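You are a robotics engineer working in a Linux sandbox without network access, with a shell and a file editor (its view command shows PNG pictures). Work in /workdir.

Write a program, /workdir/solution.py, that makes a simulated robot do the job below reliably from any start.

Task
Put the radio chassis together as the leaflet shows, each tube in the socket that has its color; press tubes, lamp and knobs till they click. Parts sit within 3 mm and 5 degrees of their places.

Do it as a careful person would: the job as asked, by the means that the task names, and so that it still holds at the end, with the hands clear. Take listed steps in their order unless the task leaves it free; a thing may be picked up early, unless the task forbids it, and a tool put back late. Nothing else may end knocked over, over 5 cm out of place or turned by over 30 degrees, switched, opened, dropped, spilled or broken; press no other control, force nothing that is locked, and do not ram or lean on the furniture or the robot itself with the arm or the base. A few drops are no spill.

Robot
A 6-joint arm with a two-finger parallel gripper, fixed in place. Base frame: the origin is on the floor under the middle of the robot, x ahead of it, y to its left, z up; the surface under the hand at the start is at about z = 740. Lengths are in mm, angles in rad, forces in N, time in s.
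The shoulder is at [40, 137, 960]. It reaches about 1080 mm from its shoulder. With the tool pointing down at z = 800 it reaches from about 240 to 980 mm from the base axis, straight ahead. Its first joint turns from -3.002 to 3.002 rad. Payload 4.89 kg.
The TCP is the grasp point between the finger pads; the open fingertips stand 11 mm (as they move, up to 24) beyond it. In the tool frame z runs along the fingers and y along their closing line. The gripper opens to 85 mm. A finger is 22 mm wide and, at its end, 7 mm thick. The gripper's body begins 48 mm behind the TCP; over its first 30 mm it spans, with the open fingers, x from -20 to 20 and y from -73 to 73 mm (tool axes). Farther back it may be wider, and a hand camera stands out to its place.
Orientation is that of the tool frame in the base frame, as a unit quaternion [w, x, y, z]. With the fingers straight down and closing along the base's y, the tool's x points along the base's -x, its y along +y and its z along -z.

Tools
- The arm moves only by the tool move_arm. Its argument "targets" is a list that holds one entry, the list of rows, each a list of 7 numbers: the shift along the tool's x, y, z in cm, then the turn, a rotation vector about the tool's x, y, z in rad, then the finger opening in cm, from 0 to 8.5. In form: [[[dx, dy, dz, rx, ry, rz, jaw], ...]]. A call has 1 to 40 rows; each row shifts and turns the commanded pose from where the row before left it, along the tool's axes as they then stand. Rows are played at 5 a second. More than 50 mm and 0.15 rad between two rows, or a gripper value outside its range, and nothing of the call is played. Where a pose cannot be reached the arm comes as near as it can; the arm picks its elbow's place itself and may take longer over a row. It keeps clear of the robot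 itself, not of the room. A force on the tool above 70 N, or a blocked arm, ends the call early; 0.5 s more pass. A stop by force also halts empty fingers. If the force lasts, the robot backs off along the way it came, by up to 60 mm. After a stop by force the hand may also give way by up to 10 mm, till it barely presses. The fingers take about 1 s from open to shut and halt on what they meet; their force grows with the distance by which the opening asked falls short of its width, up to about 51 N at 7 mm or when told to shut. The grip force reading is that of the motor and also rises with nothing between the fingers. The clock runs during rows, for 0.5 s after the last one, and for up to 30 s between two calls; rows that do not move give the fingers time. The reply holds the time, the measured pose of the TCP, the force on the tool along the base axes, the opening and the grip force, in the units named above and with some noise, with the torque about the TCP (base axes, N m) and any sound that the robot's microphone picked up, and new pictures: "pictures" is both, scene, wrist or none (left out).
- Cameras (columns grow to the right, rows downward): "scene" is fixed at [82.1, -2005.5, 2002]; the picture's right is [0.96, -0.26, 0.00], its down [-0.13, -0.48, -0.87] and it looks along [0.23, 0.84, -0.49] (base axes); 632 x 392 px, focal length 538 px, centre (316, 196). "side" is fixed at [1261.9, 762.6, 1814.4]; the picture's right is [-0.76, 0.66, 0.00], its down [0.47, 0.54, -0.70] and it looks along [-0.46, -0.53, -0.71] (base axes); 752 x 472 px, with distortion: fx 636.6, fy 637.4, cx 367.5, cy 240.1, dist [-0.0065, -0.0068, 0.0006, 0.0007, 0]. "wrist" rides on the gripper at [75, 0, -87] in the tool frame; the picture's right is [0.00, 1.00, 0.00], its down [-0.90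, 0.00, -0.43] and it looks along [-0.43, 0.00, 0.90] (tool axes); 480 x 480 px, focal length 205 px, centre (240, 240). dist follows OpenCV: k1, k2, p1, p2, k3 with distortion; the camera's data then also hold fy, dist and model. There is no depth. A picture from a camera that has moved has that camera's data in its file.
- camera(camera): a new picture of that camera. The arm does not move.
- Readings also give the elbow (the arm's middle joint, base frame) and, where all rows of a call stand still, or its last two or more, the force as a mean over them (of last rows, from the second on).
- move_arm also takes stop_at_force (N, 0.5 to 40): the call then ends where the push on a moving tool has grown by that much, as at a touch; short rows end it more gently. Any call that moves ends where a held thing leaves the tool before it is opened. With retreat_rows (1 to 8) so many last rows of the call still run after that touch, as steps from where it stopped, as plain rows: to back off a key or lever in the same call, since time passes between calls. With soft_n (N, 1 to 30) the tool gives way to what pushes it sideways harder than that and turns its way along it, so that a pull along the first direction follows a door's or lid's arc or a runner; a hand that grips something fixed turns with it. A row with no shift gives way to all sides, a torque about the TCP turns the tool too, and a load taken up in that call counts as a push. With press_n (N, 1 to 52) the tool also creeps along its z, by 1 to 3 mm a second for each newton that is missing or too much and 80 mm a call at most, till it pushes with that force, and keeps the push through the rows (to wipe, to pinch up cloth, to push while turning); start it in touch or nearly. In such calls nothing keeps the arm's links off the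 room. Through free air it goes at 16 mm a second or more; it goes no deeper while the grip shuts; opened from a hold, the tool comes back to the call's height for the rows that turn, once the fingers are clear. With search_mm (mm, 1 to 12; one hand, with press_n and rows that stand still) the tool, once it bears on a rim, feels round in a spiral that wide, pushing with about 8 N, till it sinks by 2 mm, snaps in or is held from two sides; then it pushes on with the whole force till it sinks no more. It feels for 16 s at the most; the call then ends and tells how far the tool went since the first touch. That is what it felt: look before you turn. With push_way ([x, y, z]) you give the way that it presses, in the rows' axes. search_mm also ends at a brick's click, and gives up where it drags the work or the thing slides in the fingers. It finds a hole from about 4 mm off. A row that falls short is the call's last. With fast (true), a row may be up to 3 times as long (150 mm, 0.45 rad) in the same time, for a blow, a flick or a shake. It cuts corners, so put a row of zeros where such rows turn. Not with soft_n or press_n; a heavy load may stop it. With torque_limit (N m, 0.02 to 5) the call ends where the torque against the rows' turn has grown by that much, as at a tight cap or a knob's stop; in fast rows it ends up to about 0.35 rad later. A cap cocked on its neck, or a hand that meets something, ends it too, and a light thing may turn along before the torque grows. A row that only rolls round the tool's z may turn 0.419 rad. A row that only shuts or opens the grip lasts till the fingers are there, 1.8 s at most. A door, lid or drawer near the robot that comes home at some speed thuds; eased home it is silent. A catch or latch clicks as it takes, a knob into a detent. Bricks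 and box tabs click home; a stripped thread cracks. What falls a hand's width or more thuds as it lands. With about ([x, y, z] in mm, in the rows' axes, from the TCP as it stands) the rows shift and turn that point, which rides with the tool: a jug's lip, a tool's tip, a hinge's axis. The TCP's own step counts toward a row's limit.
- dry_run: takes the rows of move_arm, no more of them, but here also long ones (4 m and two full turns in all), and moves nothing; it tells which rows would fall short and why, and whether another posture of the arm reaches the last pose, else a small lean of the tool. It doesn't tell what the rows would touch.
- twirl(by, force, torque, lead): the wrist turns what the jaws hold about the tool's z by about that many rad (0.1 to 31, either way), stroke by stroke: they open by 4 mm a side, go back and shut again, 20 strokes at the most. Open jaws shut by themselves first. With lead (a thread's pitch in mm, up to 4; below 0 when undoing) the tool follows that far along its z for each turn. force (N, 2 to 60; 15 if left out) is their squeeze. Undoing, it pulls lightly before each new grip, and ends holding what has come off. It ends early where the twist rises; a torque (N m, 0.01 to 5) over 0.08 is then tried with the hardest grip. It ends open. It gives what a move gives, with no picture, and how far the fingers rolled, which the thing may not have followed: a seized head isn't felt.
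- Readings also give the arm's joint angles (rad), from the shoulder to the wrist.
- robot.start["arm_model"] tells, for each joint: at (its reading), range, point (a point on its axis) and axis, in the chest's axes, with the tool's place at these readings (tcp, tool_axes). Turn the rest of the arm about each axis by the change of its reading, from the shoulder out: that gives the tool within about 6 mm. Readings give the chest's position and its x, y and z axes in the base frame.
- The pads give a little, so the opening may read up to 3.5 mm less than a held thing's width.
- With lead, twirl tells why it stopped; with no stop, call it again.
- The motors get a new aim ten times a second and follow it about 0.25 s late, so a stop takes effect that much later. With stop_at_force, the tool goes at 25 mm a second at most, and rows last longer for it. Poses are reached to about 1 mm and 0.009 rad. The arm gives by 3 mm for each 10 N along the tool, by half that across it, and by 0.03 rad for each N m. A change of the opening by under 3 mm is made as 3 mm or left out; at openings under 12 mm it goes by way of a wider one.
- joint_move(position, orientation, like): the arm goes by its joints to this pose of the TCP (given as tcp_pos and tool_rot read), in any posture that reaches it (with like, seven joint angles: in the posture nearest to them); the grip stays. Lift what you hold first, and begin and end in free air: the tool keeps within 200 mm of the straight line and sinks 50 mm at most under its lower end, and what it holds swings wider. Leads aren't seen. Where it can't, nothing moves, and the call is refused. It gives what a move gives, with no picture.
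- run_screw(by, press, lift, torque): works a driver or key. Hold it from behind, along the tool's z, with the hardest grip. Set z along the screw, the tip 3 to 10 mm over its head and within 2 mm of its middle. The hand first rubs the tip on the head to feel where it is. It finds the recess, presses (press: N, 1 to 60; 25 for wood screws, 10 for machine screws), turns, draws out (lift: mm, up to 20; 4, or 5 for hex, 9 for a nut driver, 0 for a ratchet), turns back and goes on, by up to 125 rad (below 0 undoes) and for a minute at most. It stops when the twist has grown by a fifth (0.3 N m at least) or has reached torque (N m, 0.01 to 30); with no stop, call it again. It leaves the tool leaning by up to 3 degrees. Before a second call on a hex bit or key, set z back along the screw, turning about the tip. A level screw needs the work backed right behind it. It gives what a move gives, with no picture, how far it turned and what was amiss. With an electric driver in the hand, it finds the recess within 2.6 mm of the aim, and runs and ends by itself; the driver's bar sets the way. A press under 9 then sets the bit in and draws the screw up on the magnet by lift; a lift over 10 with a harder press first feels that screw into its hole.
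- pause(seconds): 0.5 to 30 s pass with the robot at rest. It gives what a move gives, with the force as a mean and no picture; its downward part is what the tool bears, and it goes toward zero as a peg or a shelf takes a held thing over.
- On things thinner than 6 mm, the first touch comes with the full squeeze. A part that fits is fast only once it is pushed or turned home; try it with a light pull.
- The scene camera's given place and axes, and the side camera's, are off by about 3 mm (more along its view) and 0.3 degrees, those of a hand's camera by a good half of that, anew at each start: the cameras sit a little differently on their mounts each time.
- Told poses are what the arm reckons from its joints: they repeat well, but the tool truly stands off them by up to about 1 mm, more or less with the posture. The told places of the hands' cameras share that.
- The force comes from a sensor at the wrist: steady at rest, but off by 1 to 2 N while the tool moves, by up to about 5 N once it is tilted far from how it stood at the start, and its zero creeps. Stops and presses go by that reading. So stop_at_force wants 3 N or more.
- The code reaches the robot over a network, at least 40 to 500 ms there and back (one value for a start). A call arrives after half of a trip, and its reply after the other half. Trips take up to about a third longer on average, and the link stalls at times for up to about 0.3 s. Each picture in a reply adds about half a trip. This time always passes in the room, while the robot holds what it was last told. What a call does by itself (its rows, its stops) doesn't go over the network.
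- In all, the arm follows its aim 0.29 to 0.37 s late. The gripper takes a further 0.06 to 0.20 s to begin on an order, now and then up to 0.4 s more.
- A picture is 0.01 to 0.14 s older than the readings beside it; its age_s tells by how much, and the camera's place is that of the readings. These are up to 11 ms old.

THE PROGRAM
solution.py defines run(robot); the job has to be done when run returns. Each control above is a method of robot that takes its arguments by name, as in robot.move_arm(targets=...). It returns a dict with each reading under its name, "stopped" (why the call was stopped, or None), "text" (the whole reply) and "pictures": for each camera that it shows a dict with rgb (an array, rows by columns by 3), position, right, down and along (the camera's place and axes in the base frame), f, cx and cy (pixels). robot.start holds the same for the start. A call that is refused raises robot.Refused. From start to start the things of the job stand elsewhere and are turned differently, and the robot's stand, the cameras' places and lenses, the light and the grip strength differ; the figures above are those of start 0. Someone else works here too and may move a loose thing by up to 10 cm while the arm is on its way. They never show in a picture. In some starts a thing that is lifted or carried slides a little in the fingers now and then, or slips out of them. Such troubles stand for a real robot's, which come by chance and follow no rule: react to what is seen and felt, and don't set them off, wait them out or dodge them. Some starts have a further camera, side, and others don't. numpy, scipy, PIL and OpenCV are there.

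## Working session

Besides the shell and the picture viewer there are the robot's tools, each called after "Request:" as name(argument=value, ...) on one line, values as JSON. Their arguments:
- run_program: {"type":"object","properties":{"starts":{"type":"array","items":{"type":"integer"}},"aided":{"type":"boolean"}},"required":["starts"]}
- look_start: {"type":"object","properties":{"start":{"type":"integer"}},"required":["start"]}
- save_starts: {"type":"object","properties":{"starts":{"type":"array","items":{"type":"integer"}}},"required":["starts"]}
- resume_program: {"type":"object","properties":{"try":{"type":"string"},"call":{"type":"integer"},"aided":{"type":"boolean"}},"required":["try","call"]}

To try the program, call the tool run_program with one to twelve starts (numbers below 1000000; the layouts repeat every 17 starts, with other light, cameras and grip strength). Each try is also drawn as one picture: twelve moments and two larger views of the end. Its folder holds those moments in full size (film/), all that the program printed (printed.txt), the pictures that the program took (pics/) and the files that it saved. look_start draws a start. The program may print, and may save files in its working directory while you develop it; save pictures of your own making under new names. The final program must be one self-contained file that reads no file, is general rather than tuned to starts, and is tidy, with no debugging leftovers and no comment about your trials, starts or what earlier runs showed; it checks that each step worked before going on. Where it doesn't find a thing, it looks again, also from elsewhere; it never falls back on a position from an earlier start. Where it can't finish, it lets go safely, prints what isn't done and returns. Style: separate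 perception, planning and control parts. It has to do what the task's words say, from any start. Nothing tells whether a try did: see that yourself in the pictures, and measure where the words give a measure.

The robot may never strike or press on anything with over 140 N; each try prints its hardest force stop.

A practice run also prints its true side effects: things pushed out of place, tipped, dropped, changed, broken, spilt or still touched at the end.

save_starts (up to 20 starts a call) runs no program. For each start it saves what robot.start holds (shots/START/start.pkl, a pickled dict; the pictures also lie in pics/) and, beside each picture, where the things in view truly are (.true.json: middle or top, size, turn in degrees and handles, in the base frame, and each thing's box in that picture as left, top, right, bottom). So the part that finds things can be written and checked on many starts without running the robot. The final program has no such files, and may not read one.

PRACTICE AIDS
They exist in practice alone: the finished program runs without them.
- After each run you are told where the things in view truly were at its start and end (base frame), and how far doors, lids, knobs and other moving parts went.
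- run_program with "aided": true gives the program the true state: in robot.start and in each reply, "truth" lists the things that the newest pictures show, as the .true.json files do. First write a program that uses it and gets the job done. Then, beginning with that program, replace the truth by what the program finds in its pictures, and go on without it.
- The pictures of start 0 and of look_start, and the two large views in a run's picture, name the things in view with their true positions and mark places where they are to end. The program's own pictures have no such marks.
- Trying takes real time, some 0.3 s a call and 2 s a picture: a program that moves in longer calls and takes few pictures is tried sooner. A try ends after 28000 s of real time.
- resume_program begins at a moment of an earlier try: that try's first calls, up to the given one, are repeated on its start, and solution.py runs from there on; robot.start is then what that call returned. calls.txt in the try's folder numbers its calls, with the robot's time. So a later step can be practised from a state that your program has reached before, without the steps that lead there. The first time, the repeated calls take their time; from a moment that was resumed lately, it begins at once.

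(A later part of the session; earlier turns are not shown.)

View /workdir/v.png

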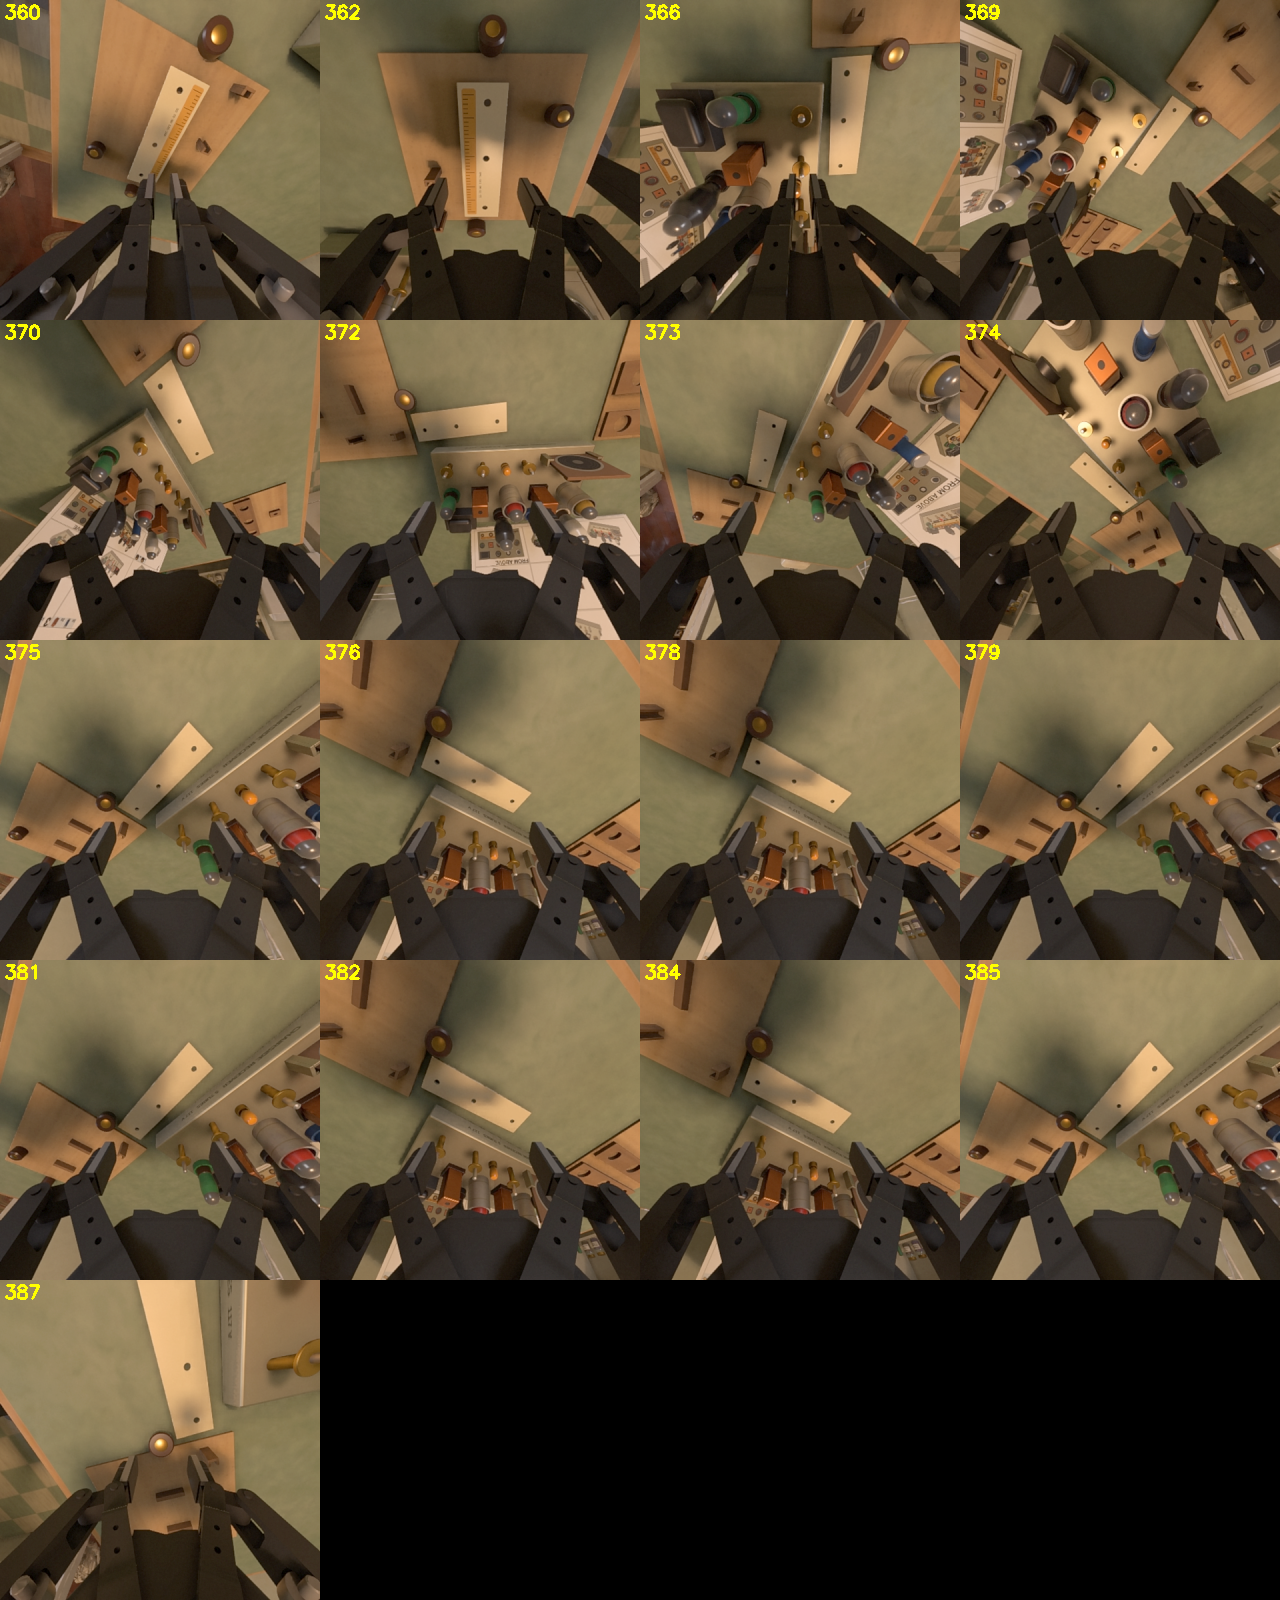

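```bash
cd /workdir && cat src/d_planning.py
```

```text
# ======================================================================================
# Planning
# ======================================================================================

BACK_OFF = 45.0
LIFT = 35.0
HOVER = 14.0
ROOM = 12.0
CARRY_HEIGHT = 105.0
MAX_LEAN = 1.45
REGRASP_COST = 1.5
SURE_PICK = 3.0
LOWEST_ANGLES, HIGHEST_ANGLES = np.array([-2.0, -1.5, -0.91, -2.95]), np.array([2.0, 1.5, 1.3, 2.95])
SLACK = 0.05


class Kinematics:
    """The arm's joint angles in closed form, in the posture that it starts in."""

    def __init__(self, start):
        model = start['arm_model']
        points, axes = np.array(model['point']), np.array(model['axis'])
        self.base = points[0] + start['chest position']
        self.upper, self.fore = (length(np.cross(points[b] - points[a], axes[1])) for a, b in ((1, 3), (3, 4)))
        self.side = dot(points[5] - points[0], axes[1])
        self.wrist = abs(dot(points[6] - points[5], axes[5]))
        self.hand = dot(model['tcp'] - points[5], axes[6])

    def solve(self, tools):
        """Returns the angles (turret, pitch, swing, roll) that make up the tools' orientations,
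        the elbow's bend, and points along the wrist and the forearm."""
        x, z = tools[..., :3, 0], tools[..., :3, 2]
        centre = tools[..., :3, 3] - self.hand * z - self.base
        turret = (np.arctan2(centre[..., 1], centre[..., 0])
                  - np.arcsin(np.clip(self.side / length(centre[..., :2]), -1, 1)))
        ahead = np.stack([np.cos(turret), np.sin(turret), 0 * turret], -1)
        left = np.cross(UP, ahead)
        link = unit(np.cross(z, left))
        angles = np.stack([turret, np.arctan2(-link[..., 2], dot(link, ahead)), np.arcsin(np.clip(dot(z, left), -1, 1)),
                           np.arctan2(dot(np.cross(x, link), z), -dot(link, x))], -1)
        corner = centre - self.wrist * link
        out, up = dot(corner, ahead), corner[..., 2]
        cosine = (out ** 2 + up ** 2 - self.upper ** 2 - self.fore ** 2) / (2 * self.upper * self.fore)
        bend = np.arccos(np.clip(cosine, -1, 1))
        lift = np.arctan2(out, up) - np.arctan2(self.fore * np.sin(bend), self.upper + self.fore * np.cos(bend))
        elbow = self.upper * (np.sin(lift)[..., None] * ahead + np.cos(lift)[..., None] * UP)
        end = corner - self.side * left
        links = [(centre + 100 * z, centre - 25 * z), (centre, corner - 25 * link), (corner, end - 25 * left),
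                 (end, (end + elbow) / 2)]
        return angles, bend, self.base + np.stack([a + t * (b - a) for a, b in links for t in np.linspace(0, 1, 6)], -2)

    def reaches(self, tools, slack=0.0):
        """Which poses the joints reach with the hand clear of the forearm and of the robot's body."""
        angles, bend, _ = self.solve(tools)
        folding = bend + 0.5 * np.maximum(-0.6 - angles[..., 1], 0)
        return ((bend > 0.2 - slack) & (folding < 2.38 + slack)
                & np.all((angles > LOWEST_ANGLES - slack) & (angles < HIGHEST_ANGLES + slack), -1))

    def strain(self, tools):
        """A cost of each pose for the arm; infinite where it can't be reached."""
        angles, bend, _ = self.solve(tools)
        return np.where(self.reaches(tools), 3 * np.maximum(0.55 - bend, 0) + 0.01 * angles[..., 3] ** 2, np.inf)

    def upright(self, tool):
        """The pose with the wrist straightened, so that the fingers point down."""
        turret, _, _, roll = self.solve(tool)[0]
        return moved(about(Z, turret) @ DOWN @ about(Z, roll), tool[:3, 3])

    def between(self, start, goal):
        """Poses along a straight line that start and end gently, with the wrist turning within its range."""
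        angles = self.solve(np.array([start, goal]))[0]
        size = max(length(goal[:3, 3] - start[:3, 3]) / 30, np.abs(angles[1] - angles[0]).sum() / 0.095)
        t = (1 - np.cos(np.linspace(0, np.pi, int(size) + 3)[1:, None])) / 2
        turret, pitch, swing, roll = (angles[0] + t * (angles[1] - angles[0])).T
        rotation = about(Z, turret) @ about(Y, pitch) @ about(X, swing) @ DOWN @ about(Z, roll)
        return moved(rotation, start[:3, 3] + t * (goal[:3, 3] - start[:3, 3]))


class Obstacles:
    """The table, the leaflet behind the chassis and the things in the scene, less those left out."""

    def __init__(self, scene, kinematics, *without):
        self.kinematics, self.scene = kinematics, scene
        clouds = [apply(thing.pose, thing.shape.cloud) for thing in scene.things(*without)]
        self.points = np.vstack([[[0, 0, scene.floor + 9]], *clouds])
        self.points = self.points[self.points[:, 2] > scene.floor + 2]
        self.tree = cKDTree(self.points)

    def over_planes(self, points):
        return np.minimum(points[..., 2] - self.scene.floor, self.scene.leaflet_gap(points))

    def gap(self, points, limit):
        return np.minimum(self.tree.query(points, distance_upper_bound=limit)[0], self.over_planes(points))

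    def clearance(self, tools, opening, load=None):
        """How far the hand, the arm and a load (points in the tool frame) stay from everything, up to ROOM."""
        boxes = hand_boxes(round(opening)) + ATTACHMENTS
        low, high = np.array([box.low for box in boxes]), np.array([box.high for box in boxes])
        corners = np.vstack([list(product(*zip(a, b))) for a, b in zip(low, high)])
        hand = apply(tools, corners)
        gaps = np.minimum(self.over_planes(hand).min(-1), ROOM)
        gaps = np.minimum(gaps, (self.gap(self.kinematics.solve(tools)[2], 52 + ROOM).min(-1) - 52))
        if load is not None:
            gaps = np.minimum(gaps, self.gap(apply(tools, load), ROOM).min(-1))
        near = self.points[np.all((self.points > hand.min((0, 1)) - ROOM) & (self.points < hand.max((0, 1)) + ROOM), 1)]
        for k in np.flatnonzero(gaps > 0):
            local = (near - tools[k, :3, 3]) @ tools[k, :3, :3]
            local = local[(local[:, 2] < high[0, 2] + ROOM) & (np.abs(local[:, 1]) < high[:, 1].max() + ROOM)]
            local = local[(np.abs(local[:, 0]) < 20 + ROOM) | (local[:, 2] < ROOM - 78)][:, None]
            if len(local):
                outside = np.maximum(np.maximum(low - local, local - high), 0)
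                gaps[k] = min(gaps[k], np.sqrt(dot(outside, outside).min()))
        return gaps


@dataclass
class Stance:
    """A pose of the tool on a part, and the opening with which the fingers come or go."""
    cost: float
    tool: np.ndarray = None
    opening: float = 0.0


@dataclass
class Transfer:
    """One move of a part: to its seat, or to a rest on the table from which it can be taken better."""
    cost: float
    width: float
    pick: Stance
    place: Stance
    target: np.ndarray
    seat: Seat = None


def backed_off(tool, distance=BACK_OFF):
    return tool @ shift(z=-distance)


class Planner:
    """Chooses grasps, viewpoints and routes that are within reach and clear of everything known."""

    def __init__(self, scene, start):
        self.scene, self.kinematics = scene, Kinematics(start)

    def obstacles(self, *without):
        return Obstacles(self.scene, self.kinematics, *without)

    def part_for(self, seat):
        """The loose part to take for a seat: rather one that gave no trouble, lies on the chassis or stands upright."""
        def rank(part):
            return part.failures - 2 * self.scene.is_stray(part) - (0 if part.pose is None else 0.5 * part.pose[2, 2])

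        return min((part for part in self.scene.loose_parts() if part.name == seat.name), key=rank)

    @staticmethod
    def spins(part, pose):
        """The poses in which the part is the same; for a round one, one of them has y level."""
        if part.symmetry:
            return pose @ about(Z, np.arange(part.symmetry) * 2 * np.pi / part.symmetry)
        return pose @ about(Z, np.arctan2(pose[2, 1], pose[2, 0] + 1e-9) + np.arange(24) * np.pi / 12)

    def stance(self, tools, width, obstacles, lift, plays, shunned=()):
        """The best of these poses for taking or leaving a part. `plays` pairs spare openings with costs."""
        lean = np.arccos(np.clip(-tools[:, 2, 2], -1, 1))
        if lean.min() > MAX_LEAN:
            return Stance(np.inf)
        costs = 0.25 * lean ** 2 + 3 * tools[:, 2, 1] ** 2 * (np.abs(tools[:, 2, 1]) > 0.55)
        for failed in shunned:
            costs += 3 * alike(failed, tools, 9, 0.35)
        costs = costs + np.maximum.reduce([self.kinematics.strain(poses) for poses in
                                           (tools, backed_off(tools), moved(tools, lift * UP))])
        best = Stance(np.inf)
        for k in np.argsort(costs):
            if costs[k] >= best.cost or lean[k] > MAX_LEAN:
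                continue
            shut = obstacles.clearance(tools[k:k + 1], width)[0]
            if shut > 1.2:
                shut = min(shut, obstacles.clearance(moved(tools[k], np.outer([10, 25, lift], UP)), width).min())
            for play, drawback in plays if shut > 1.2 else ():
                opening = min(width + play, FULL_OPENING)
                approach = backed_off(tools[k], np.array([0, 12, 28, BACK_OFF]))
                gap = min(shut, obstacles.clearance(approach, opening).min())
                cost = costs[k] + drawback + 1.5 * max(1 - gap / 6, 0) ** 2 + 0.1 * (1 - gap / ROOM)
                if gap > 1.2 and cost < best.cost:
                    best = Stance(cost, tools[k], opening)
                if gap >= shut:
                    break
        return best

    def placement(self, part, grip, width, target, seat, obstacles):
        """The best stance in which to leave a part that is held with this grip at a target."""
        lift = seat.depth + HOVER if seat else LIFT
        return self.stance(self.spins(part, target) @ grip, width, obstacles, lift, ((7, 0),))

    def corrected(self, stance, part, grip, width, target, seat):
        """The stance adapted to a new grip and target. Where room is short, a slight tilt is let pass."""
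        obstacles, pose = self.obstacles(part), stance.tool @ inverse(grip)
        goal = part.spun_like(target, pose)
        tools = [goal @ grip]
        if length(rotation_vector(inverse(goal) @ pose)) < 0.06:
            tools.append(moved(stance.tool, (goal - pose)[:3, 3]))
        for tool in tools:
            if obstacles.clearance(tool[None], stance.opening)[0] > 0.3 and self.kinematics.reaches(tool, SLACK / 2):
                return replace(stance, tool=tool)
        return self.placement(part, grip, width, target, seat, obstacles)

    def picker(self, part, pose, obstacles):
        """A function that gives the best stance for taking a part in this pose with a grasp."""
        sources, plays = self.spins(part, pose), ((16, 0), (10, 0.2), (6, 0.6))

        @lru_cache(None)
        def pick(grasp):
            return self.stance(sources @ grasp.tool, grasp.width, obstacles, LIFT, plays, part.shunned)

        return pick

    def transfer(self, part, choices, picker, target, seat, obstacles, bound=np.inf):
        """The best way to move a part to a target with one of these grasps; None if all cost `bound` or more."""
        best = None
        for grasp in sorted(choices, key=lambda grasp: grasp.cost):
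            cost = grasp.cost if seat else 0.4 * grasp.cost
            if cost >= bound:
                break
            pick = picker(grasp)
            if cost + pick.cost < bound:
                place = self.placement(part, grasp.tool, grasp.width, target, seat, obstacles)
                if cost + pick.cost + place.cost < bound:
                    bound = cost + pick.cost + place.cost
                    best = Transfer(bound, grasp.width, pick, place, target, seat)
        return best

    def staging_spot(self, obstacles):
        """The roomiest place on the table between the trays and the chassis, or else amid all things."""
        scene = self.scene
        fixtures = scene.things(*scene.parts)
        corners = np.array([thing.pose[:2, 3] for thing in (fixtures if len(fixtures) > 2 else scene.things())])
        spots = np.random.default_rng(0).dirichlet(np.full(len(corners), 3 / len(corners)), 300) @ corners
        return np.append(spots[np.argmax(cKDTree(obstacles.points[:, :2]).query(spots)[0])], scene.floor)

    def staging_poses(self, part, obstacles, rests=None):
        """Poses on the free table in several directions: in these rests, or else in those that are easy to take."""
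        spot, poses = self.staging_spot(obstacles), []
        for rest in rests or part.rests[1 if part.name in ('lamp', 'speaker') else 0:2]:
            turns = part.symmetry if abs(rest[2, 2]) > 0.999 else 1
            headings = spread(0, 2 * np.pi / turns, 1.05 if turns == 1 else 0.5) if turns else [0.0]
            poses += [moved(part.grounded(about(Z, heading) @ rest), spot) for heading in headings]
        return poses

    def first_transfer(self, part, pose, seat, obstacles, stages, bound=np.inf):
        """The first move on the cheapest way to the seat that passes one pose of each stage at most."""
        picker = self.picker(part, pose, obstacles)
        direct = self.transfer(part, part.grasps, picker, self.scene.seat_pose(seat), seat, obstacles, bound)
        return self.staging(part, picker, seat, obstacles, stages, direct.cost if direct else bound) or direct

    def staging(self, part, picker, seat, obstacles, stages, bound=np.inf):
        """The first move on the cheapest way to the seat that passes a pose of the first stage; or None."""
        best = None
        for rest in stages[0] if stages else ():
            left = (best.cost if best else bound) - REGRASP_COST
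            first = self.transfer(part, part.grasps, picker, rest, None, obstacles, left)
            onward = first and self.first_transfer(part, rest, seat, obstacles, stages[1:], left - first.cost)
            if onward:
                best = replace(first, cost=first.cost + onward.cost + REGRASP_COST)
        return best

    def parking(self, part):
        """If a part may roll off the table, a sure move to a pose on the free table that suits its seat; else None."""
        if not self.scene.may_roll_off(part):
            return None
        seat = next(seat for seat in self.scene.seats if seat.name == part.name and seat.part is None)
        obstacles = self.obstacles(part)
        best = self.staging(part, self.picker(part, part.pose, obstacles), seat, obstacles,
                            [self.staging_poses(part, obstacles)])
        return best if best and best.pick.cost < SURE_PICK else None

    def removal(self, part, *ignored):
        """A move of a part to the free table by any grip that there is room for; or None."""
        obstacles, choices, best = self.obstacles(part, *ignored), makeshift_grasps(part), None
        picker = self.picker(part, part.pose, obstacles)
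        for rests, lift in ((part.rests, 0), ([part.pose], 7)):
            for rest in [] if best else self.staging_poses(part, obstacles, rests):
                bound = best.cost if best else np.inf
                best = self.transfer(part, choices, picker, moved(rest, lift * UP), None, obstacles, bound) or best
        return best

    def next_transfer(self, part, seat):
        """The next move on the way of a part to its seat, or None."""
        obstacles = self.obstacles(part)
        easy, every = (self.staging_poses(part, obstacles, rests) for rests in (None, part.rests))
        best = (self.first_transfer(part, part.pose, seat, obstacles, [easy])
                or self.first_transfer(part, part.pose, seat, obstacles, [every, easy]))
        if best and best.pick.cost < SURE_PICK:
            return best
        removal = self.removal(part)
        return removal if removal and (not best or removal.pick.cost < best.pick.cost - 1.5) else best

    def way_to_table(self, part, grip, width):
        """The best way to put a held part down, or None."""
        obstacles = self.obstacles(part)
        for rests in (None, part.rests, [part.pose]):
            places = [(self.placement(part, grip, width, rest, None, obstacles), rest)
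                      for rest in self.staging_poses(part, obstacles, rests)]
            place, rest = min(places, key=lambda entry: entry[0].cost)
            if place.tool is not None:
                return Transfer(place.cost, width, None, place, rest)
        return None

    def clearing(self, part):
        """The part, or else a neighbour that hems it in, with a move to the free table; or None.

        A seated neighbour is taken only if it lifts out easily and the part can then be gripped.
        """
        if removal := self.parking(part) or self.removal(part):
            return part, removal
        scene = self.scene
        fast = [seat.part for seat in scene.seats if seat.clicks or seat.depth > LIFT / 3]
        gaps = {other: length(other.middle - part.middle) - other.shape.radius
                for other in scene.things(part, scene.chassis, *scene.trays, *fast)}
        for other in sorted(gaps, key=gaps.get)[:4]:
            helps = gaps[other] < 80 and (other in scene.loose_parts() or self.removal(part, other))
            if helps and (removal := self.removal(other)):
                return other, removal
        return None

    def lift(self, part, tool, width):
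        """The step by which to lift a part: straight up, unless something hangs over it."""
        obstacles, back = self.obstacles(part), inverse(part.pose)
        points = apply(back, obstacles.points[length(obstacles.points - part.middle) < part.shape.radius + 1.5 * LIFT])

        def cost(step):
            swept = part.shape.blocks(points, np.tile(rotate(back, -step), (len(points), 1)), 0.3)
            cramped = obstacles.clearance(moved(tool, np.outer(np.linspace(0.15, 1, 7), step)), width).min() < 0.5
            return swept.sum() + 50 * cramped + 0.3 * length(step[:2])

        return min(LIFT * np.vstack([UP] + [UP + slant * circle(1, 1) for slant in (0.4, 0.9)]), key=cost)

    def pressing(self, part):
        """The stance in which the shut fingertips lie on top of a part."""
        heart = apply(part.pose, (part.shape.cloud[:, 2].max() - 8) * Z)
        tools = [frame(origin=heart) @ about(Z, heading) @ about(Y, lean) @ DOWN @ shift(z=-8 - finger_reach(0))
                 for heading in np.arange(24) * np.pi / 12 for lean in (0, 0.15, 0.3, 0.45)]
        return self.stance(np.array(tools), 0, self.obstacles(part), HOVER, ((0, 0),))

    def overview(self, height, spacing):
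        """Poses in arcs at a height over the table, from which the camera covers all of it."""
        poses = []
        for k, radius in enumerate(spread(490, 930, spacing)):
            for angle in spread(-1.05, 0.8, 1.3 * spacing / radius)[::1 if k % 2 else -1]:
                on_table = about(Z, angle) @ shift(radius, 0, self.scene.floor) @ DOWN
                poses.append(self.raised(on_table, self.scene.floor + height))
        return poses

    def viewpoint(self, point, heading, slant, distance=210):
        """A free pose of the tool, as near as can be to one whose camera looks at the point that way."""
        changes = np.array(list(product((0, 0.4, -0.4, 0.9, -0.9, 1.5, -1.5, 2.3, -2.3, 3.1), (0, 0.15, 0.3, 0.5),
                                        (0, 25, 55, 100))))
        headings, slants, distances = (changes + (heading, slant, distance)).T
        tools = about(Z, headings) @ about(Y, 0.3 - slants) @ DOWN
        sight = rotate(about(Z, headings) @ about(Y, -slants), -UP)
        tools = moved(tools, point - distances[:, None] * sight - rotate(tools, self.scene.camera.mount[:3, 3]))
        costs = self.kinematics.strain(tools) + np.abs(changes) @ (1, 2, 0.01)
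        obstacles, lowest = self.obstacles(), self.scene.floor + CARRY_HEIGHT + 15
        for k in np.argsort(costs)[:np.isfinite(costs).sum()]:
            if tools[k, 2, 3] > lowest and obstacles.clearance(tools[k:k + 1], FULL_OPENING)[0] >= ROOM:
                return tools[k]
        return None

    def raised(self, tool, height):
        """The pose brought up to this height, and drawn toward the robot as far as the arm's reach demands."""
        inward = unit((self.kinematics.base - tool[:3, 3]) * (1, 1, 0))
        poses = moved(tool, max(height - tool[2, 3], 0) * UP + np.outer(np.arange(0, 200, 8), inward))
        return poses[np.argmax(self.kinematics.reaches(poses, SLACK / 2))]

    def route(self, start, goal, opening, held=None, grip=None):
        """Poses from start to goal, if need be by way of a pose nearer to the robot; or None."""
        direct = self.arch(start, goal, opening, held, grip)
        if direct is not None or not self.kinematics.reaches(goal, SLACK):
            return direct
        halfway = (start + goal)[:3, 3] / 2
        nearer = halfway + 0.12 * (self.kinematics.base - halfway) * (1, 1, 0)
        via = self.raised(frame(self.kinematics.upright(goal)[:3, :3], nearer), self.scene.floor + 220)
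        legs = [self.arch(a, b, opening, held, grip) for a, b in ((start, via), (via, goal))]
        return None if any(leg is None for leg in legs) else np.concatenate(legs)

    def arch(self, start, goal, opening, held, grip):
        """Poses that rise from start, pass over everything and come down to goal; or None."""
        obstacles = self.obstacles(held)
        load = apply(inverse(grip), held.shape.cloud[::3]) if held else None
        lowest = np.vstack([[[0, 0, 25]], load]) if held else np.array([[0, 0, 25]])
        hang = max(-rotate(pose, lowest)[:, 2].min() for pose in (start, goal))
        short = length(goal[:3, 3] - start[:3, 3]) < 60
        for height in self.scene.floor + hang + np.arange(30 if short else CARRY_HEIGHT, 300, 15):
            first, last = self.raised(start, height), self.raised(goal, height)
            legs = [self.kinematics.between(a, b) for a, b in ((start, first), (first, last), (last, goal))]
            if not all(self.kinematics.reaches(leg[:-1], SLACK).all() for leg in legs[1:]):
                continue
            gaps = [obstacles.clearance(leg, opening, carried).min() for leg, carried in zip(legs, (None, load, load))]
            if gaps[1] >= ROOM - 2 and min(gaps) > 0.5:
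                return np.concatenate([leg for leg in legs if not np.allclose(leg[0], leg[-1], atol=1e-5)] or legs[-1:])
        return None
```

```bash
cd /workdir && cat src/b_models.py; cat src/z_dev.py
```

```text
# ======================================================================================
# Models of the kit and of the hand
# ======================================================================================
# A part's frame has z up and x to the back as the part sits on the chassis, and its origin in the
# middle of its foot. The chassis has x to its back, y to its left and its origin on the table.

DECK, DIAL_BLOCK = 40.0, 18.0
SOCKETS = {'green': (4, -120), 'red': (4, 0), 'gold': (4, 120), 'black': (62, -16), 'white': (62, 120)}
CAPACITOR_RING, LAMP_RING = (62, 52), (-56, -10)
CAN_FRAMES = (4, -60), (4, 60)
SHAFTS = (-63, -114), (-63, -52), (-63, 26)
SPEAKER_SLOTS = (-72.2, 100.05)
LEAFLET_SLOPE = np.pi / 3

# log(red / green), log(blue / green) and log(brightness) of the materials, less those of the table.
# SHADE is added to these on a face that gets only reflected light.
GREY, SHADE = np.array([0.11, 0.19]), np.array([0.02, -0.17, -0.55])
COLOURS = {
    'wood': (0.33, -0.15, 0.0), 'dark wood': (0.38, -0.13, -0.25), 'steel': (0.14, 0.01, -0.1),
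    'aluminium': (0.11, 0.16, 0.3), 'rim': (0.11, 0.14, 0.3), 'mirror': (0.08, 0.17, 0.05),
    'brass': (0.33, -0.55, -0.4), 'copper': (0.68, -0.6, -0.6), 'iron': (0.13, 0.15, -1.15),
    'bakelite': (0.42, -0.06, -1.05), 'getter': (0.09, 0.2, -0.45), 'red': (1.08, -0.1, -0.7),
    'green': (-0.45, -0.27, -0.65), 'gold': (0.34, -0.66, -0.3), 'white': (0.11, 0.19, 0.35),
    'black': (0.13, 0.15, -1.05), 'blue': (-0.23, 0.69, -0.9), 'amber': (0.54, -0.72, -0.1),
    'gasket': (0.15, 0.15, -0.05), 'paper': (0.15, 0.21, -0.95), 'board': (0.37, -0.04, -0.3),
    'ivory': (0.16, 0.0, 0.5), 'scale': (0.42, -0.55, 0.05), 'hole': (0.2, 0.0, -0.8)}


def slots(x, y, z, height, colour):
    """The two upright channels that hold the speaker's panel."""
    return [Box((-6.3, s * 35.75, 0), (6.3, s * 44.95, height), colour, at=shift(x, y, z),
                cavity=Box((-3.4, 0, -5), (3.4, s * 41.8, height + 5), None)) for s in (-1, 1)]


def chassis_shape():
    def ring(place, radius, bore, height, colour):
        return Cone((0, height), radius, colour, bore, shift(*place, DECK))

    solids = [Box((-88.8, -147.4, 0), (88.8, 151, DECK), 'steel'),
              Box((40.3, -137, DECK), (83.5, -72, DECK + 38.6), 'iron'),
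              Box((47, -124, DECK + 38.6), (77, -85, DECK + 50), 'iron'),
              ring(CAPACITOR_RING, 14.5, 10.85, 11, 'blue'), ring(LAMP_RING, 8, 4.9, 7, 'brass')]
    solids += [ring(place, 17.5, 13.75, 10.2, colour) for colour, place in SOCKETS.items()]
    solids += [Box((-17.7, -17.7, 0), (17.7, 17.7, 8), 'bakelite', at=shift(*place, DECK),
                   cavity=Box((-14.87, -14.87, -5), (14.87, 14.87, 15), None)) for place in CAN_FRAMES]
    for place in SHAFTS:
        at = shift(*place, DECK)
        solids += [Cone((0, 31.2), 4.8, 'brass', at=at, rims=(True, False)), Cone((31.2, 33), 11, 'brass', at=at),
                   Cone((33, 49.2), 3, 'steel', at=at, rims=(True, False)),
                   Cone((49.2, 51), (3, 1.5), 'steel', at=at, rims=(False, False))]
    return Shape(solids + slots(*SPEAKER_SLOTS, DECK, 31.4, 'steel'))


def tube_tray_shape():
    solids = [Box((-100.5, -110, 0), (100.5, 110, 6), 'wood'), Box((-80, -14, 6), (-52, 14, 12.8), 'dark wood')]
    solids += [Box((x - 22, -100, 6), (x + 22, 100, 14), 'dark wood') for x in (9, 79)]
    return Shape(solids + [Cone((13, 14.1), 14.4, 'dark wood', at=shift(x, y), rims=(False, True))
                           for x, y in product((9, 79), (-78, 0, 78))], 2.5)


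def parts_tray_shape():
    return Shape([Box((-105, -115, 0), (105, 115, 6), 'wood')] + slots(62.5, 58, 6, 28, 'dark wood'), 2.5)


def leaflet_shape():
    """The lower part of the board that the leaflet is printed on."""
    return Shape([Box((3, -210.7, 0), (125, 210.7, 1.5), 'white', at=about(Y, -LEAFLET_SLOPE))], 8)


def tube_shape(colour, height, radius, belly, neck):
    rise = height - neck[0]
    return Shape(lathe((0, 11.7), (3.3, 12.5, 'bakelite', True), (7.2, 12.5, 'brass', True),
                       (21.2, 12.4, 'bakelite', True), (belly[0], radius, colour, False),
                       (belly[1], radius, colour, False), (*neck, colour, True),
                       *[(neck[0] + rise * np.sin(a), 12.2 * np.cos(a), 'getter', False) for a in (0.45, 0.9, 1.3)]))


def capacitor_shape():
    return Shape(lathe((0, 9.5), (1, 10.4, 'aluminium', False), (11.6, 10.4, 'aluminium', True),
                       (61, 10.4, 'blue', True), (63.5, 10.4, 'aluminium', False), (65.5, 9.2, 'aluminium', True)), 3)


def lamp_shape():
    return Shape(lathe((0, 4.1), (10.8, 4.6, 'brass', True), (15.6, 6.8, 'amber', False),
                       (25, 6.8, 'amber', False), (29.5, 4.7, 'amber', True)), 2)


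def shield_shape():
    return Shape([Cone((0, 1), 20.55, 'rim', 18.05, rims=(True, False)),
                  Cone((1, 57), 20.55, 'mirror', 18.05, rims=(False, False)),
                  Cone((57, 58), 20.55, 'rim', 18.05, rims=(False, True))])


def knob_shape(radius, cap):
    return Shape(lathe((0, radius), (15.2, radius, 'bakelite', False), (17, radius - 1.7, 'bakelite', False))
                 + [Cone((15.5, 17.6), cap, 'brass', rims=(False, True))], 3)


def can_shape():
    return Shape([Box((-13.3, -13.3, 0.6), (13.3, 13.3, 59.2), 'copper'),
                  Cone((58.5, 60.4), 3.8, 'hole', rims=(False, True))], 3.5, 2.2)


def speaker_shape():
    at, face = shift(z=37) @ about(Y, np.pi / 2), (True, False)
    return Shape([Box((-2.4, -40.75, 0), (2.4, 40.75, 84), 'board'), Cone((-2.6, -1), 33, 'gasket', 29, at, face),
                  Cone((-2.6, -1), 29, 'paper', 7.3, at, (False, False)), Cone((-2.6, -1), 7.3, 'gasket', 0, at, face),
                  Cone((2.4, 16.7), (31, 13.6), 'steel', at=at), Cone((16.7, 28.3), 12.2, 'iron', at=at)])


def dial_shape():
    return Shape([Box((-25, -88, 0), (25, 88, 5), 'ivory'), Box((7, -83, 4), (21, 83, 5.2), 'scale')]
                 + [Cone((4, 5.2), 3.6, 'hole', at=shift(-5, y), rims=(False, True)) for y in (-70, -8, 70)])


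def finger_reach(opening):
    """How far the fingertips stand beyond the TCP."""
    return np.sqrt(57.15 ** 2 - (opening / 2 - 4.9) ** 2) - 32.6


@lru_cache(None)
def hand_boxes(opening):
    """The gripper as boxes in the tool frame."""
    tip, inner = finger_reach(opening), opening / 2
    finger = [(11, inner, inner + 8, tip - 37.5, tip), (9, inner + 5, inner + 14, tip - 37.5, tip - 13),
              (19.5, inner + 1, inner + 15, tip - 66, tip - 38), (14, inner + 8, inner + 25, tip - 50, tip - 35),
              (14, inner + 8, inner + 32, -95, tip - 44)]
    boxes = [Box((-x, s * y0, z0), (x, s * y1, z1), None) for x, y0, y1, z0, z1 in finger for s in (-1, 1)]
    return boxes + [Box((-20, -max(inner + 8, 40), -100), (20, max(inner + 8, 40), -48), None),
                    Box((-38, -42, -145), (38, 42, -84), None)]


ATTACHMENTS = [Box((38, -17, -122), (100, 17, -78), None), Box((-59, -24, -119), (-38, 24, -79), None)]
DOWN = frame(np.diag([-1.0, 1.0, -1.0]))
FULL_OPENING = 85


@dataclass(eq=False)
class Grasp:
    """A pose of the tool in a part's frame, the width that the fingers meet, and its drawbacks as a cost."""
    tool: np.ndarray
    width: float
    cost: float


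def grasps(width, spots, leans, depths, offsets=(0,), cost=0.0):
    """Grasps that close along the y axes of `spots`, lean about them, and reach `depths` beyond them."""
    found = []
    for (rank, spot), lean, depth, offset in product(enumerate(spots), leans, depths, offsets):
        tool = spot @ about(Y, np.radians(lean)) @ DOWN @ shift(offset, 0, depth - finger_reach(width))
        drawbacks = (lean / (45 if lean > 0 else 38)) ** 2 + 0.5 * (1 - depth / max(depths)) + 0.06 * abs(offset)
        found.append(Grasp(tool, width, cost + 0.1 * rank + drawbacks))
    return found


def makeshift_grasps(thing):
    """Grasps from all round the thing's pinches, as far as the hand stays clear of the thing itself."""
    found = []
    for (width, spot), lean, depth, offset in product(thing.pinches, np.arange(24) * np.pi / 12, (2.5, 6), (0, 7, -7)):
        tool = spot @ about(Y, lean) @ shift(offset, 0, depth - finger_reach(width))
        points = apply(inverse(tool), thing.shape.points)
        if not any(box.holds(points).any() for box in hand_boxes(round(width) + (2 if width > 7 else 4))):
            cost = 0.04 * length(spot[:3, 3] - thing.shape.middle) + 4 / depth + 0.15 * abs(offset)
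            found.append(Grasp(tool, width, cost))
    return found


@dataclass
class Mark:
    """A spot in the middle of a part's upper end, which tells that end from the lower one.

    Its colour less that of a ring of this radius round it, weighted with `contrast`, comes to over `bar`.
    """
    radius: float
    contrast: tuple
    bar: float


@dataclass(eq=False)
class Thing:
    """Something on the table.

    `colour` is the material that marks it out, `rests` are the ways in which it can stand or lie,
    and `symmetry` tells in how many turns about its z axis it is the same (0 if it is round).
    `grasps` are fit for mounting it. `pinches` are all the places where two pads can hold it, each
    a width and a pose whose y axis is the closing line. On a thin thing the fingers `sink` deeper than
    they are planned to, as they may brush what it lies on. `shunned` are poses of the tool that failed.
    """
    name: str
    shape: Shape
    colour: str
    rests: list
    symmetry: int = 1
    grasps: list = field(default_factory=list)
    pinches: list = field(default_factory=list)
    sink: float = 0.0
    mark: Mark = None
    shunned: list = field(default_factory=list)
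    pose: np.ndarray = None
    lost_at: np.ndarray = None
    clicked: bool = False
    presses: int = 0
    failures: int = 0

    @property
    def middle(self):
        return apply(self.pose, self.shape.middle)

    def lose(self):
        """Forgets the pose, but not the place where the thing was last."""
        if self.pose is not None:
            self.lost_at, self.pose = self.middle, None

    def grounded(self, pose):
        """`pose`, shifted so that the thing rests on the plane z = 0 with its middle over the origin."""
        lowest = apply(pose, self.shape.cloud)[:, 2].min()
        return moved(pose, -apply(pose, self.shape.middle) * (1, 1, 0) - lowest * UP)

    def flipped(self, pose):
        """`pose`, turned end for end."""
        return pose @ shift(z=2 * self.shape.middle[2]) @ about(Y, np.pi)

    def spun_like(self, pose, model):
        """`pose`, turned about its own z axis as near to `model` as the thing's symmetry allows."""
        between = inverse(pose) @ model
        angle = np.arctan2(between[1, 0] - between[0, 1], between[0, 0] + between[1, 1])
        if self.symmetry:
            angle = round(angle * self.symmetry / (2 * np.pi)) * 2 * np.pi / self.symmetry
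        return pose @ about(Z, angle)


@dataclass(eq=False)
class Seat:
    """Where a part belongs: its foot in the chassis frame, and how far it slides in from above.

    `nudges` are the offsets along the chassis with which it is tried in turn. They are for a part
    that would swing in the fingers if the hand felt round for the hole.
    """
    name: str
    place: tuple
    depth: float
    clicks: bool = False
    nudges: tuple = (0, 0, 0)
    part: Thing = None
    failures: int = 0

    @property
    def done(self):
        return self.part is not None and (self.part.clicked or not self.clicks)


def tilts(*degrees):
    return list(about(Y, np.radians(degrees)))


LEANS = (0, 15, -15, 30, -30, 45, -45, 60, -60, 75, -75, 90, -90, 105, -105, 120, 135, 150)
CROSSWISE = (60, 75, -75, 90, -90, 105, -105, 120)
END_ON = (15, 30, 45, 60)
BOTH_WAYS = np.eye(4), about(Z, np.pi)
ALONG_X, ALONG_Z = about(Z, np.pi / 2), about(X, np.pi / 2)


def pinches(width, x=(0,), y=(0,), z=(0,), closing=np.eye(4)):
    return [(width, shift(*place) @ closing) for place in product(x, y, z)]


def tube(colour, height, radius, belly, neck):
    return Thing(colour + ' tube', tube_shape(colour, height, radius, belly, neck), colour, tilts(0, 89), 0,
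                 grasps(2 * radius, [shift(z=np.mean(belly))], LEANS, (4, 7, 11, 16), (0, 4, -4))
                 + grasps(25, [shift(z=12)], CROSSWISE, (4, 8), cost=4),
                 pinches(2 * radius, z=belly) + pinches(25, z=(3, 10, 18)) + pinches(24, z=[neck[0] + 2])
                 + pinches(height, z=[height / 2] if height < 80 else [], closing=ALONG_Z))


def capacitor():
    return Thing('capacitor', capacitor_shape(), 'blue', tilts(0, 90), 0,
                 grasps(21, [shift(z=50)], LEANS, (4, 7, 11, 14), (0, 4, -4))
                 + grasps(21, [shift(z=33), shift(z=16)], CROSSWISE, (4, 7), cost=1),
                 pinches(21, z=range(3, 64, 12)) + pinches(65.5, x=(0, 6), z=[32.75], closing=ALONG_Z))


def can():
    """Leans at which the camera sees it nearly end on are a last resort, as its tilt then hardly shows."""
    def holds(heights, leans, depths, cost):
        return [grasp for lean in leans for grasp in
                grasps(28, [shift(z=z) for z in heights], [lean], depths, cost=cost + 5 * (lean in END_ON))]

    return Thing('coil can', can_shape(), 'copper', tilts(0, 90), 4,
                 holds((44, 50), LEANS, (4, 7, 11, 14), 0) + holds((33, 22, 12), CROSSWISE, (4, 9), 1),
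                 pinches(28, x=(-9, 0, 9), z=range(4, 60, 13)) + pinches(60, x=(-9, 0, 9), z=[30], closing=ALONG_Z),
                 mark=Mark(8.5, (-1, 0.3, -0.6), 0.22))


def shield():
    return Thing('shield', shield_shape(), 'rim', tilts(0, 90, 12), 0,
                 grasps(40, [shift(z=47)], LEANS, (6, 12))
                 + grasps(40, [shift(z=29), shift(z=12)], CROSSWISE, (6,), cost=1),
                 pinches(40, z=range(3, 58, 13)) + pinches(58, x=[18], z=[29], closing=ALONG_Z)
                 + pinches(6.3, y=[17.4], z=(5, 53)))


def lamp():
    endwise = [shift(z=15) @ ALONG_Z @ way for way in BOTH_WAYS]
    return Thing('lamp', lamp_shape(), 'amber', tilts(0, 90), 0,
                 grasps(13.6, [shift(z=20)], LEANS, (2, 3.5, 5, 7), (0, 5, -5, 8, -8))
                 + grasps(30, endwise, (0,), (3, 4.5), (0, 4, -4, 8, -8), cost=5),
                 pinches(13.6, z=(16, 24)) + pinches(9, z=(2, 6)) + pinches(30, x=(0, 2), z=[15], closing=ALONG_Z))


def knob(name, radius, cap):
    return Thing(name, knob_shape(radius, cap), 'bakelite', tilts(0, 90, 20, 180), 0,
                 grasps(2 * radius, [shift(z=9), shift(z=5)], LEANS, (2, 4, 6.5)),
                 pinches(2 * radius, z=(3, 8, 13)) + pinches(17.3, x=(0, radius - 5), z=[8.7], closing=ALONG_Z),
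                 mark=Mark(0.75 * radius, (0, -1, 0.4), 0.15))


def dial_plate():
    spots = [shift(y=y, z=2.5) @ ALONG_X @ way for y in (0, 15, -15, 30, -30) for way in BOTH_WAYS]
    return Thing('dial plate', dial_shape(), 'ivory', tilts(0), 1, grasps(50, spots, (0, 15, -15), (-0.7, 1.8, 4.3)),
                 [(width, spot @ way) for way in (np.eye(4), about(X, np.pi)) for width, spot in
                  pinches(50, y=range(-80, 81, 20), z=[3], closing=ALONG_X)
                  + pinches(5, x=(-17, 17), y=range(-80, 81, 40), z=[2.5], closing=ALONG_Z)], sink=2.7)


def speaker():
    corners = [shift(y=30 * side, z=75) @ about(X, -side * angle) @ ALONG_X @ way
               for angle, side, way in product((0.5, 0.8, 1.05, 1.3), (-1, 1), BOTH_WAYS)]
    magnet = shift(25.5, 0, 37)
    holds = (grasps(4.8, [shift(z=77) @ ALONG_X @ way for way in BOTH_WAYS], (0,), (6.5,))
             + grasps(4.8, corners, (0,), (6,), cost=3)
             + grasps(81.5, [shift(z=z) @ way for z in (56, 64, 48) for way in BOTH_WAYS],
                      (0, 30, -30, 50, -50, 60, -60, 70, -70, 80, -80, 105, -105), (6, 10), cost=1.5)
             + grasps(24.4, [magnet], (45, 60), (1,), cost=8)
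             + grasps(24.4, [magnet @ BOTH_WAYS[1]], (-45, -60), (1,), cost=8))
    spots = (pinches(4.8, y=(-33, 0, 33), z=(7, 77), closing=ALONG_X) + pinches(81.5, z=(10, 42, 74))
             + pinches(31, x=[12.9], z=[37], closing=ALONG_X)
             + [(24.4, magnet @ about(X, angle)) for angle in np.arange(6) * np.pi / 6])
    on_side = list(about(Y, np.pi / 2) @ about(Z, np.radians([42, -42])))
    return Thing('speaker', speaker_shape(), 'board', tilts(0, 44, 90, 127, -90) + on_side, 1, holds,
                 [(width, spot @ way) for way in (np.eye(4), about(X, np.pi)) for width, spot in spots])


def kit():
    """The loose parts, the easiest to tell first."""
    return [dial_plate(), speaker(), can(), can(), capacitor(),
            tube('red', 78, 14.5, (41.6, 56), (65.9, 11.6)), tube('green', 66.4, 13.2, (36, 43.5), (53.7, 12)),
            tube('gold', 78, 14.5, (41.6, 56), (65.9, 11.6)), tube('white', 86, 17.6, (44, 63), (74, 11.7)),
            tube('black', 90, 18.9, (46.5, 66.8), (78, 11.9)), lamp(), knob('large knob', 15.9, 8.15),
            knob('small knob', 12.4, 6.25), knob('small knob', 12.4, 6.25), shield(), shield()]


def leaflet_steps():
    """The leaflet's steps, each a list of the seats that it fills."""
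    return [[Seat('capacitor', (*CAPACITOR_RING, DECK + 0.5), 10.5)]
            + [Seat('coil can', (*place, DECK), 8) for place in CAN_FRAMES],
            [Seat(colour + ' tube', (*place, DECK + 2), 8.2, True) for colour, place in SOCKETS.items()],
            [Seat('shield', (*SOCKETS[colour], DECK), 80) for colour in ('red', 'gold')],
            [Seat('lamp', (*LAMP_RING, DECK + 1), 6, True),
             Seat('speaker', (*SPEAKER_SLOTS, DECK), 31.4, nudges=(0, 1.6, -1.6, 3.2, -3.2))],
            [Seat('dial plate', (-58, -44, DECK + 33), 18)],
            [Seat(name, (*place, DECK + 41.8), 9.3, True)
             for name, place in zip(('small knob', 'large knob', 'small knob'), SHAFTS)]]




import pickle, time, resource
LOGFILE = None
ONLY = None
SHOTS = []
def report(text):
    if LOGFILE: print(text, file=LOGFILE, flush=True)
def describe(part):
    if part.pose is None: return 'none'
    z = part.pose[:3, 2]
    return f'{np.round(part.middle, 1)} tilt {np.degrees(angle_between(z, UP)):.1f} az {np.degrees(np.arctan2(z[1], z[0])):.0f} yaw {np.degrees(np.arctan2(part.pose[1, 0], part.pose[0, 0])):.1f}'
def change(part, a, b, axes=np.eye(4)):
    R = axes[:3, :3]; b = part.spun_like(b, a)
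    return f'foot {np.round((b[:3, 3] - a[:3, 3]) @ R, 1)} deg {np.round(np.degrees(rotation_vector(b @ inverse(a)) @ R), 1)}'
CALLS = [0]
def trace(arm, goal, options):
    CALLS[0] += 1; r = arm.reply
    extra = [l for l in r['text'].split('\n') if l.split(':')[0] not in ('t', 'tcp_pos', 'tool_rot', 'contact_force', 'moment', 'gripper_width', 'gripper_force', 'joint angles', 'elbow', 'chest position', 'chest axes', "joints allow a turn about the tool's z of", 'mean force') and 'picture' not in l]
    report(f"    #{CALLS[0]} t{r['t']:.0f} {np.round(r['tcp_pos'], 1)} e{np.round(arm.pose[:3, 3] - goal[:3, 3], 1)} r{length(rotation_vector(inverse(goal) @ arm.pose)):.3f} F{arm.force} w{arm.width} g{r['gripper_force']} {' '.join(options)} {' '.join(extra)[:200]}")
def state(job):
    s = job.scene
    return dict(clarity=s.camera.clarity, mount=s.camera.mount.copy(), floor=s.floor, leaflet=s.leaflet.pose, poses=[x.pose for x in (s.chassis, *s.trays, *s.parts)], seats=[s.parts.index(x.part) if x.part else None for x in s.seats], held=s.parts.index(job.held) if job.held else None, grip=job.grip)
def keep(job, view):
    r = dict(job.arm.reply); w = dict(r['pictures']['wrist']); w['rgb'] = cv2.imencode('.png', w['rgb'])[1]; r['pictures'] = {'wrist': w}
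    r['state'] = state(job); r['call'] = CALLS[0]; SHOTS.append(r); report(f'    view {len(SHOTS) - 1}')
def dump(job):
    report(f'SURVEYED {len(SHOTS)} views, mount {(inverse(job.scene.camera.told) @ job.scene.camera.mount)[:3, 3]} floor {job.scene.floor:.1f} clarity {job.scene.camera.clarity:.2f}')
    job.surveyed = len(SHOTS), state(job)
DROPS = 0
def skip(seat): return (ONLY is not None and not any(n in seat.name for n in ONLY)) or (DROPS and seat.failures >= 4)
plain_line_up, DROPPED = Assembly.line_up, []
def line_up_with_drop(job, transfer):
    if DROPS and transfer.seat and job.held not in DROPPED:
        DROPPED.append(job.held); arm = job.arm; rng = np.random.default_rng(int(arm.reply['t'] * 100))
        route = job.planner.route(arm.aim, moved(transfer.place.tool, (transfer.seat.depth + HOVER) * UP), arm.width, job.held, job.grip)
        if job.held.name not in ('capacitor', 'coil can', 'small knob', 'large knob', 'lamp') or rng.random() < 0.25:
            if rng.random() < 0.3: return plain_line_up(job, transfer)
            plain_line_up(job, transfer); raise Trouble('practice put-back')
        if route is not None and rng.random() < DROPS:
            k = max(2, int(len(route) * rng.uniform(0.25, 1)))
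            if k > 30: arm.follow(route[:k - 30 + 1], rest=0); route, k = route[k - 30 + 1:], 29
            poses = np.array([arm.aim, *route[:k + 2]]); steps = inverse(poses[:-1]) @ poses[1:]
            rows = np.c_[steps[:, :3, 3] / 10, rotation_vector(steps), np.where(np.arange(len(steps)) >= k - 2, min(8.5, arm.width / 10 + 0.8), 0)]
            arm.reply = arm.robot.move_arm(targets=[rows.tolist()]); trace(arm, poses[-1], {}); arm.aim = arm.pose
            report(f'DROP {job.held.name} at {k}/{len(route)} chassis frame {apply(inverse(job.scene.chassis.pose), arm.pose[:3, 3]).round()}')
            arm.slide(job.planner.raised(arm.aim, job.scene.floor + 170), 5); arm.set_fingers(0)
            raise Trouble('practice drop')
    return plain_line_up(job, transfer)
Assembly.line_up = line_up_with_drop
def plan_note(part, t):
    lean = lambda s: np.degrees(np.arccos(np.clip(-s.tool[2, 2], -1, 1)))
    report(f"PLAN {part.name} {describe(part)} lean {lean(t.pick):.0f}>{lean(t.place):.0f} {'seat' if t.seat else 'stage'} cost {t.cost:.1f} open {t.pick.opening:.0f} w {t.width:.0f}")
def run(robot):
    global LOGFILE
    LOGFILE = open('log.txt', 'w'); job = Assembly(robot); t = time.process_time()
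    try:
        job.work()
        print('not done:', [seat.name for seat in job.scene.seats if not seat.done])
    finally:
        st = dict(robot.start); st.pop('truth', None); st['pictures'] = {'wrist': {k: v for k, v in st['pictures']['wrist'].items() if k != 'rgb'}}
        pickle.dump(dict(shots=SHOTS, start=st, surveyed=getattr(job, 'surveyed', None), end=state(job)), open('views.pkl', 'wb'))
        print(f"calls {CALLS[0]} views {len(SHOTS)} t {job.arm.reply['t']:.0f} cpu {time.process_time() - t:.0f} mem {resource.getrusage(resource.RUSAGE_SELF).ru_maxrss // 1024}")
np.set_printoptions(suppress=True, linewidth=170, precision=2)
```

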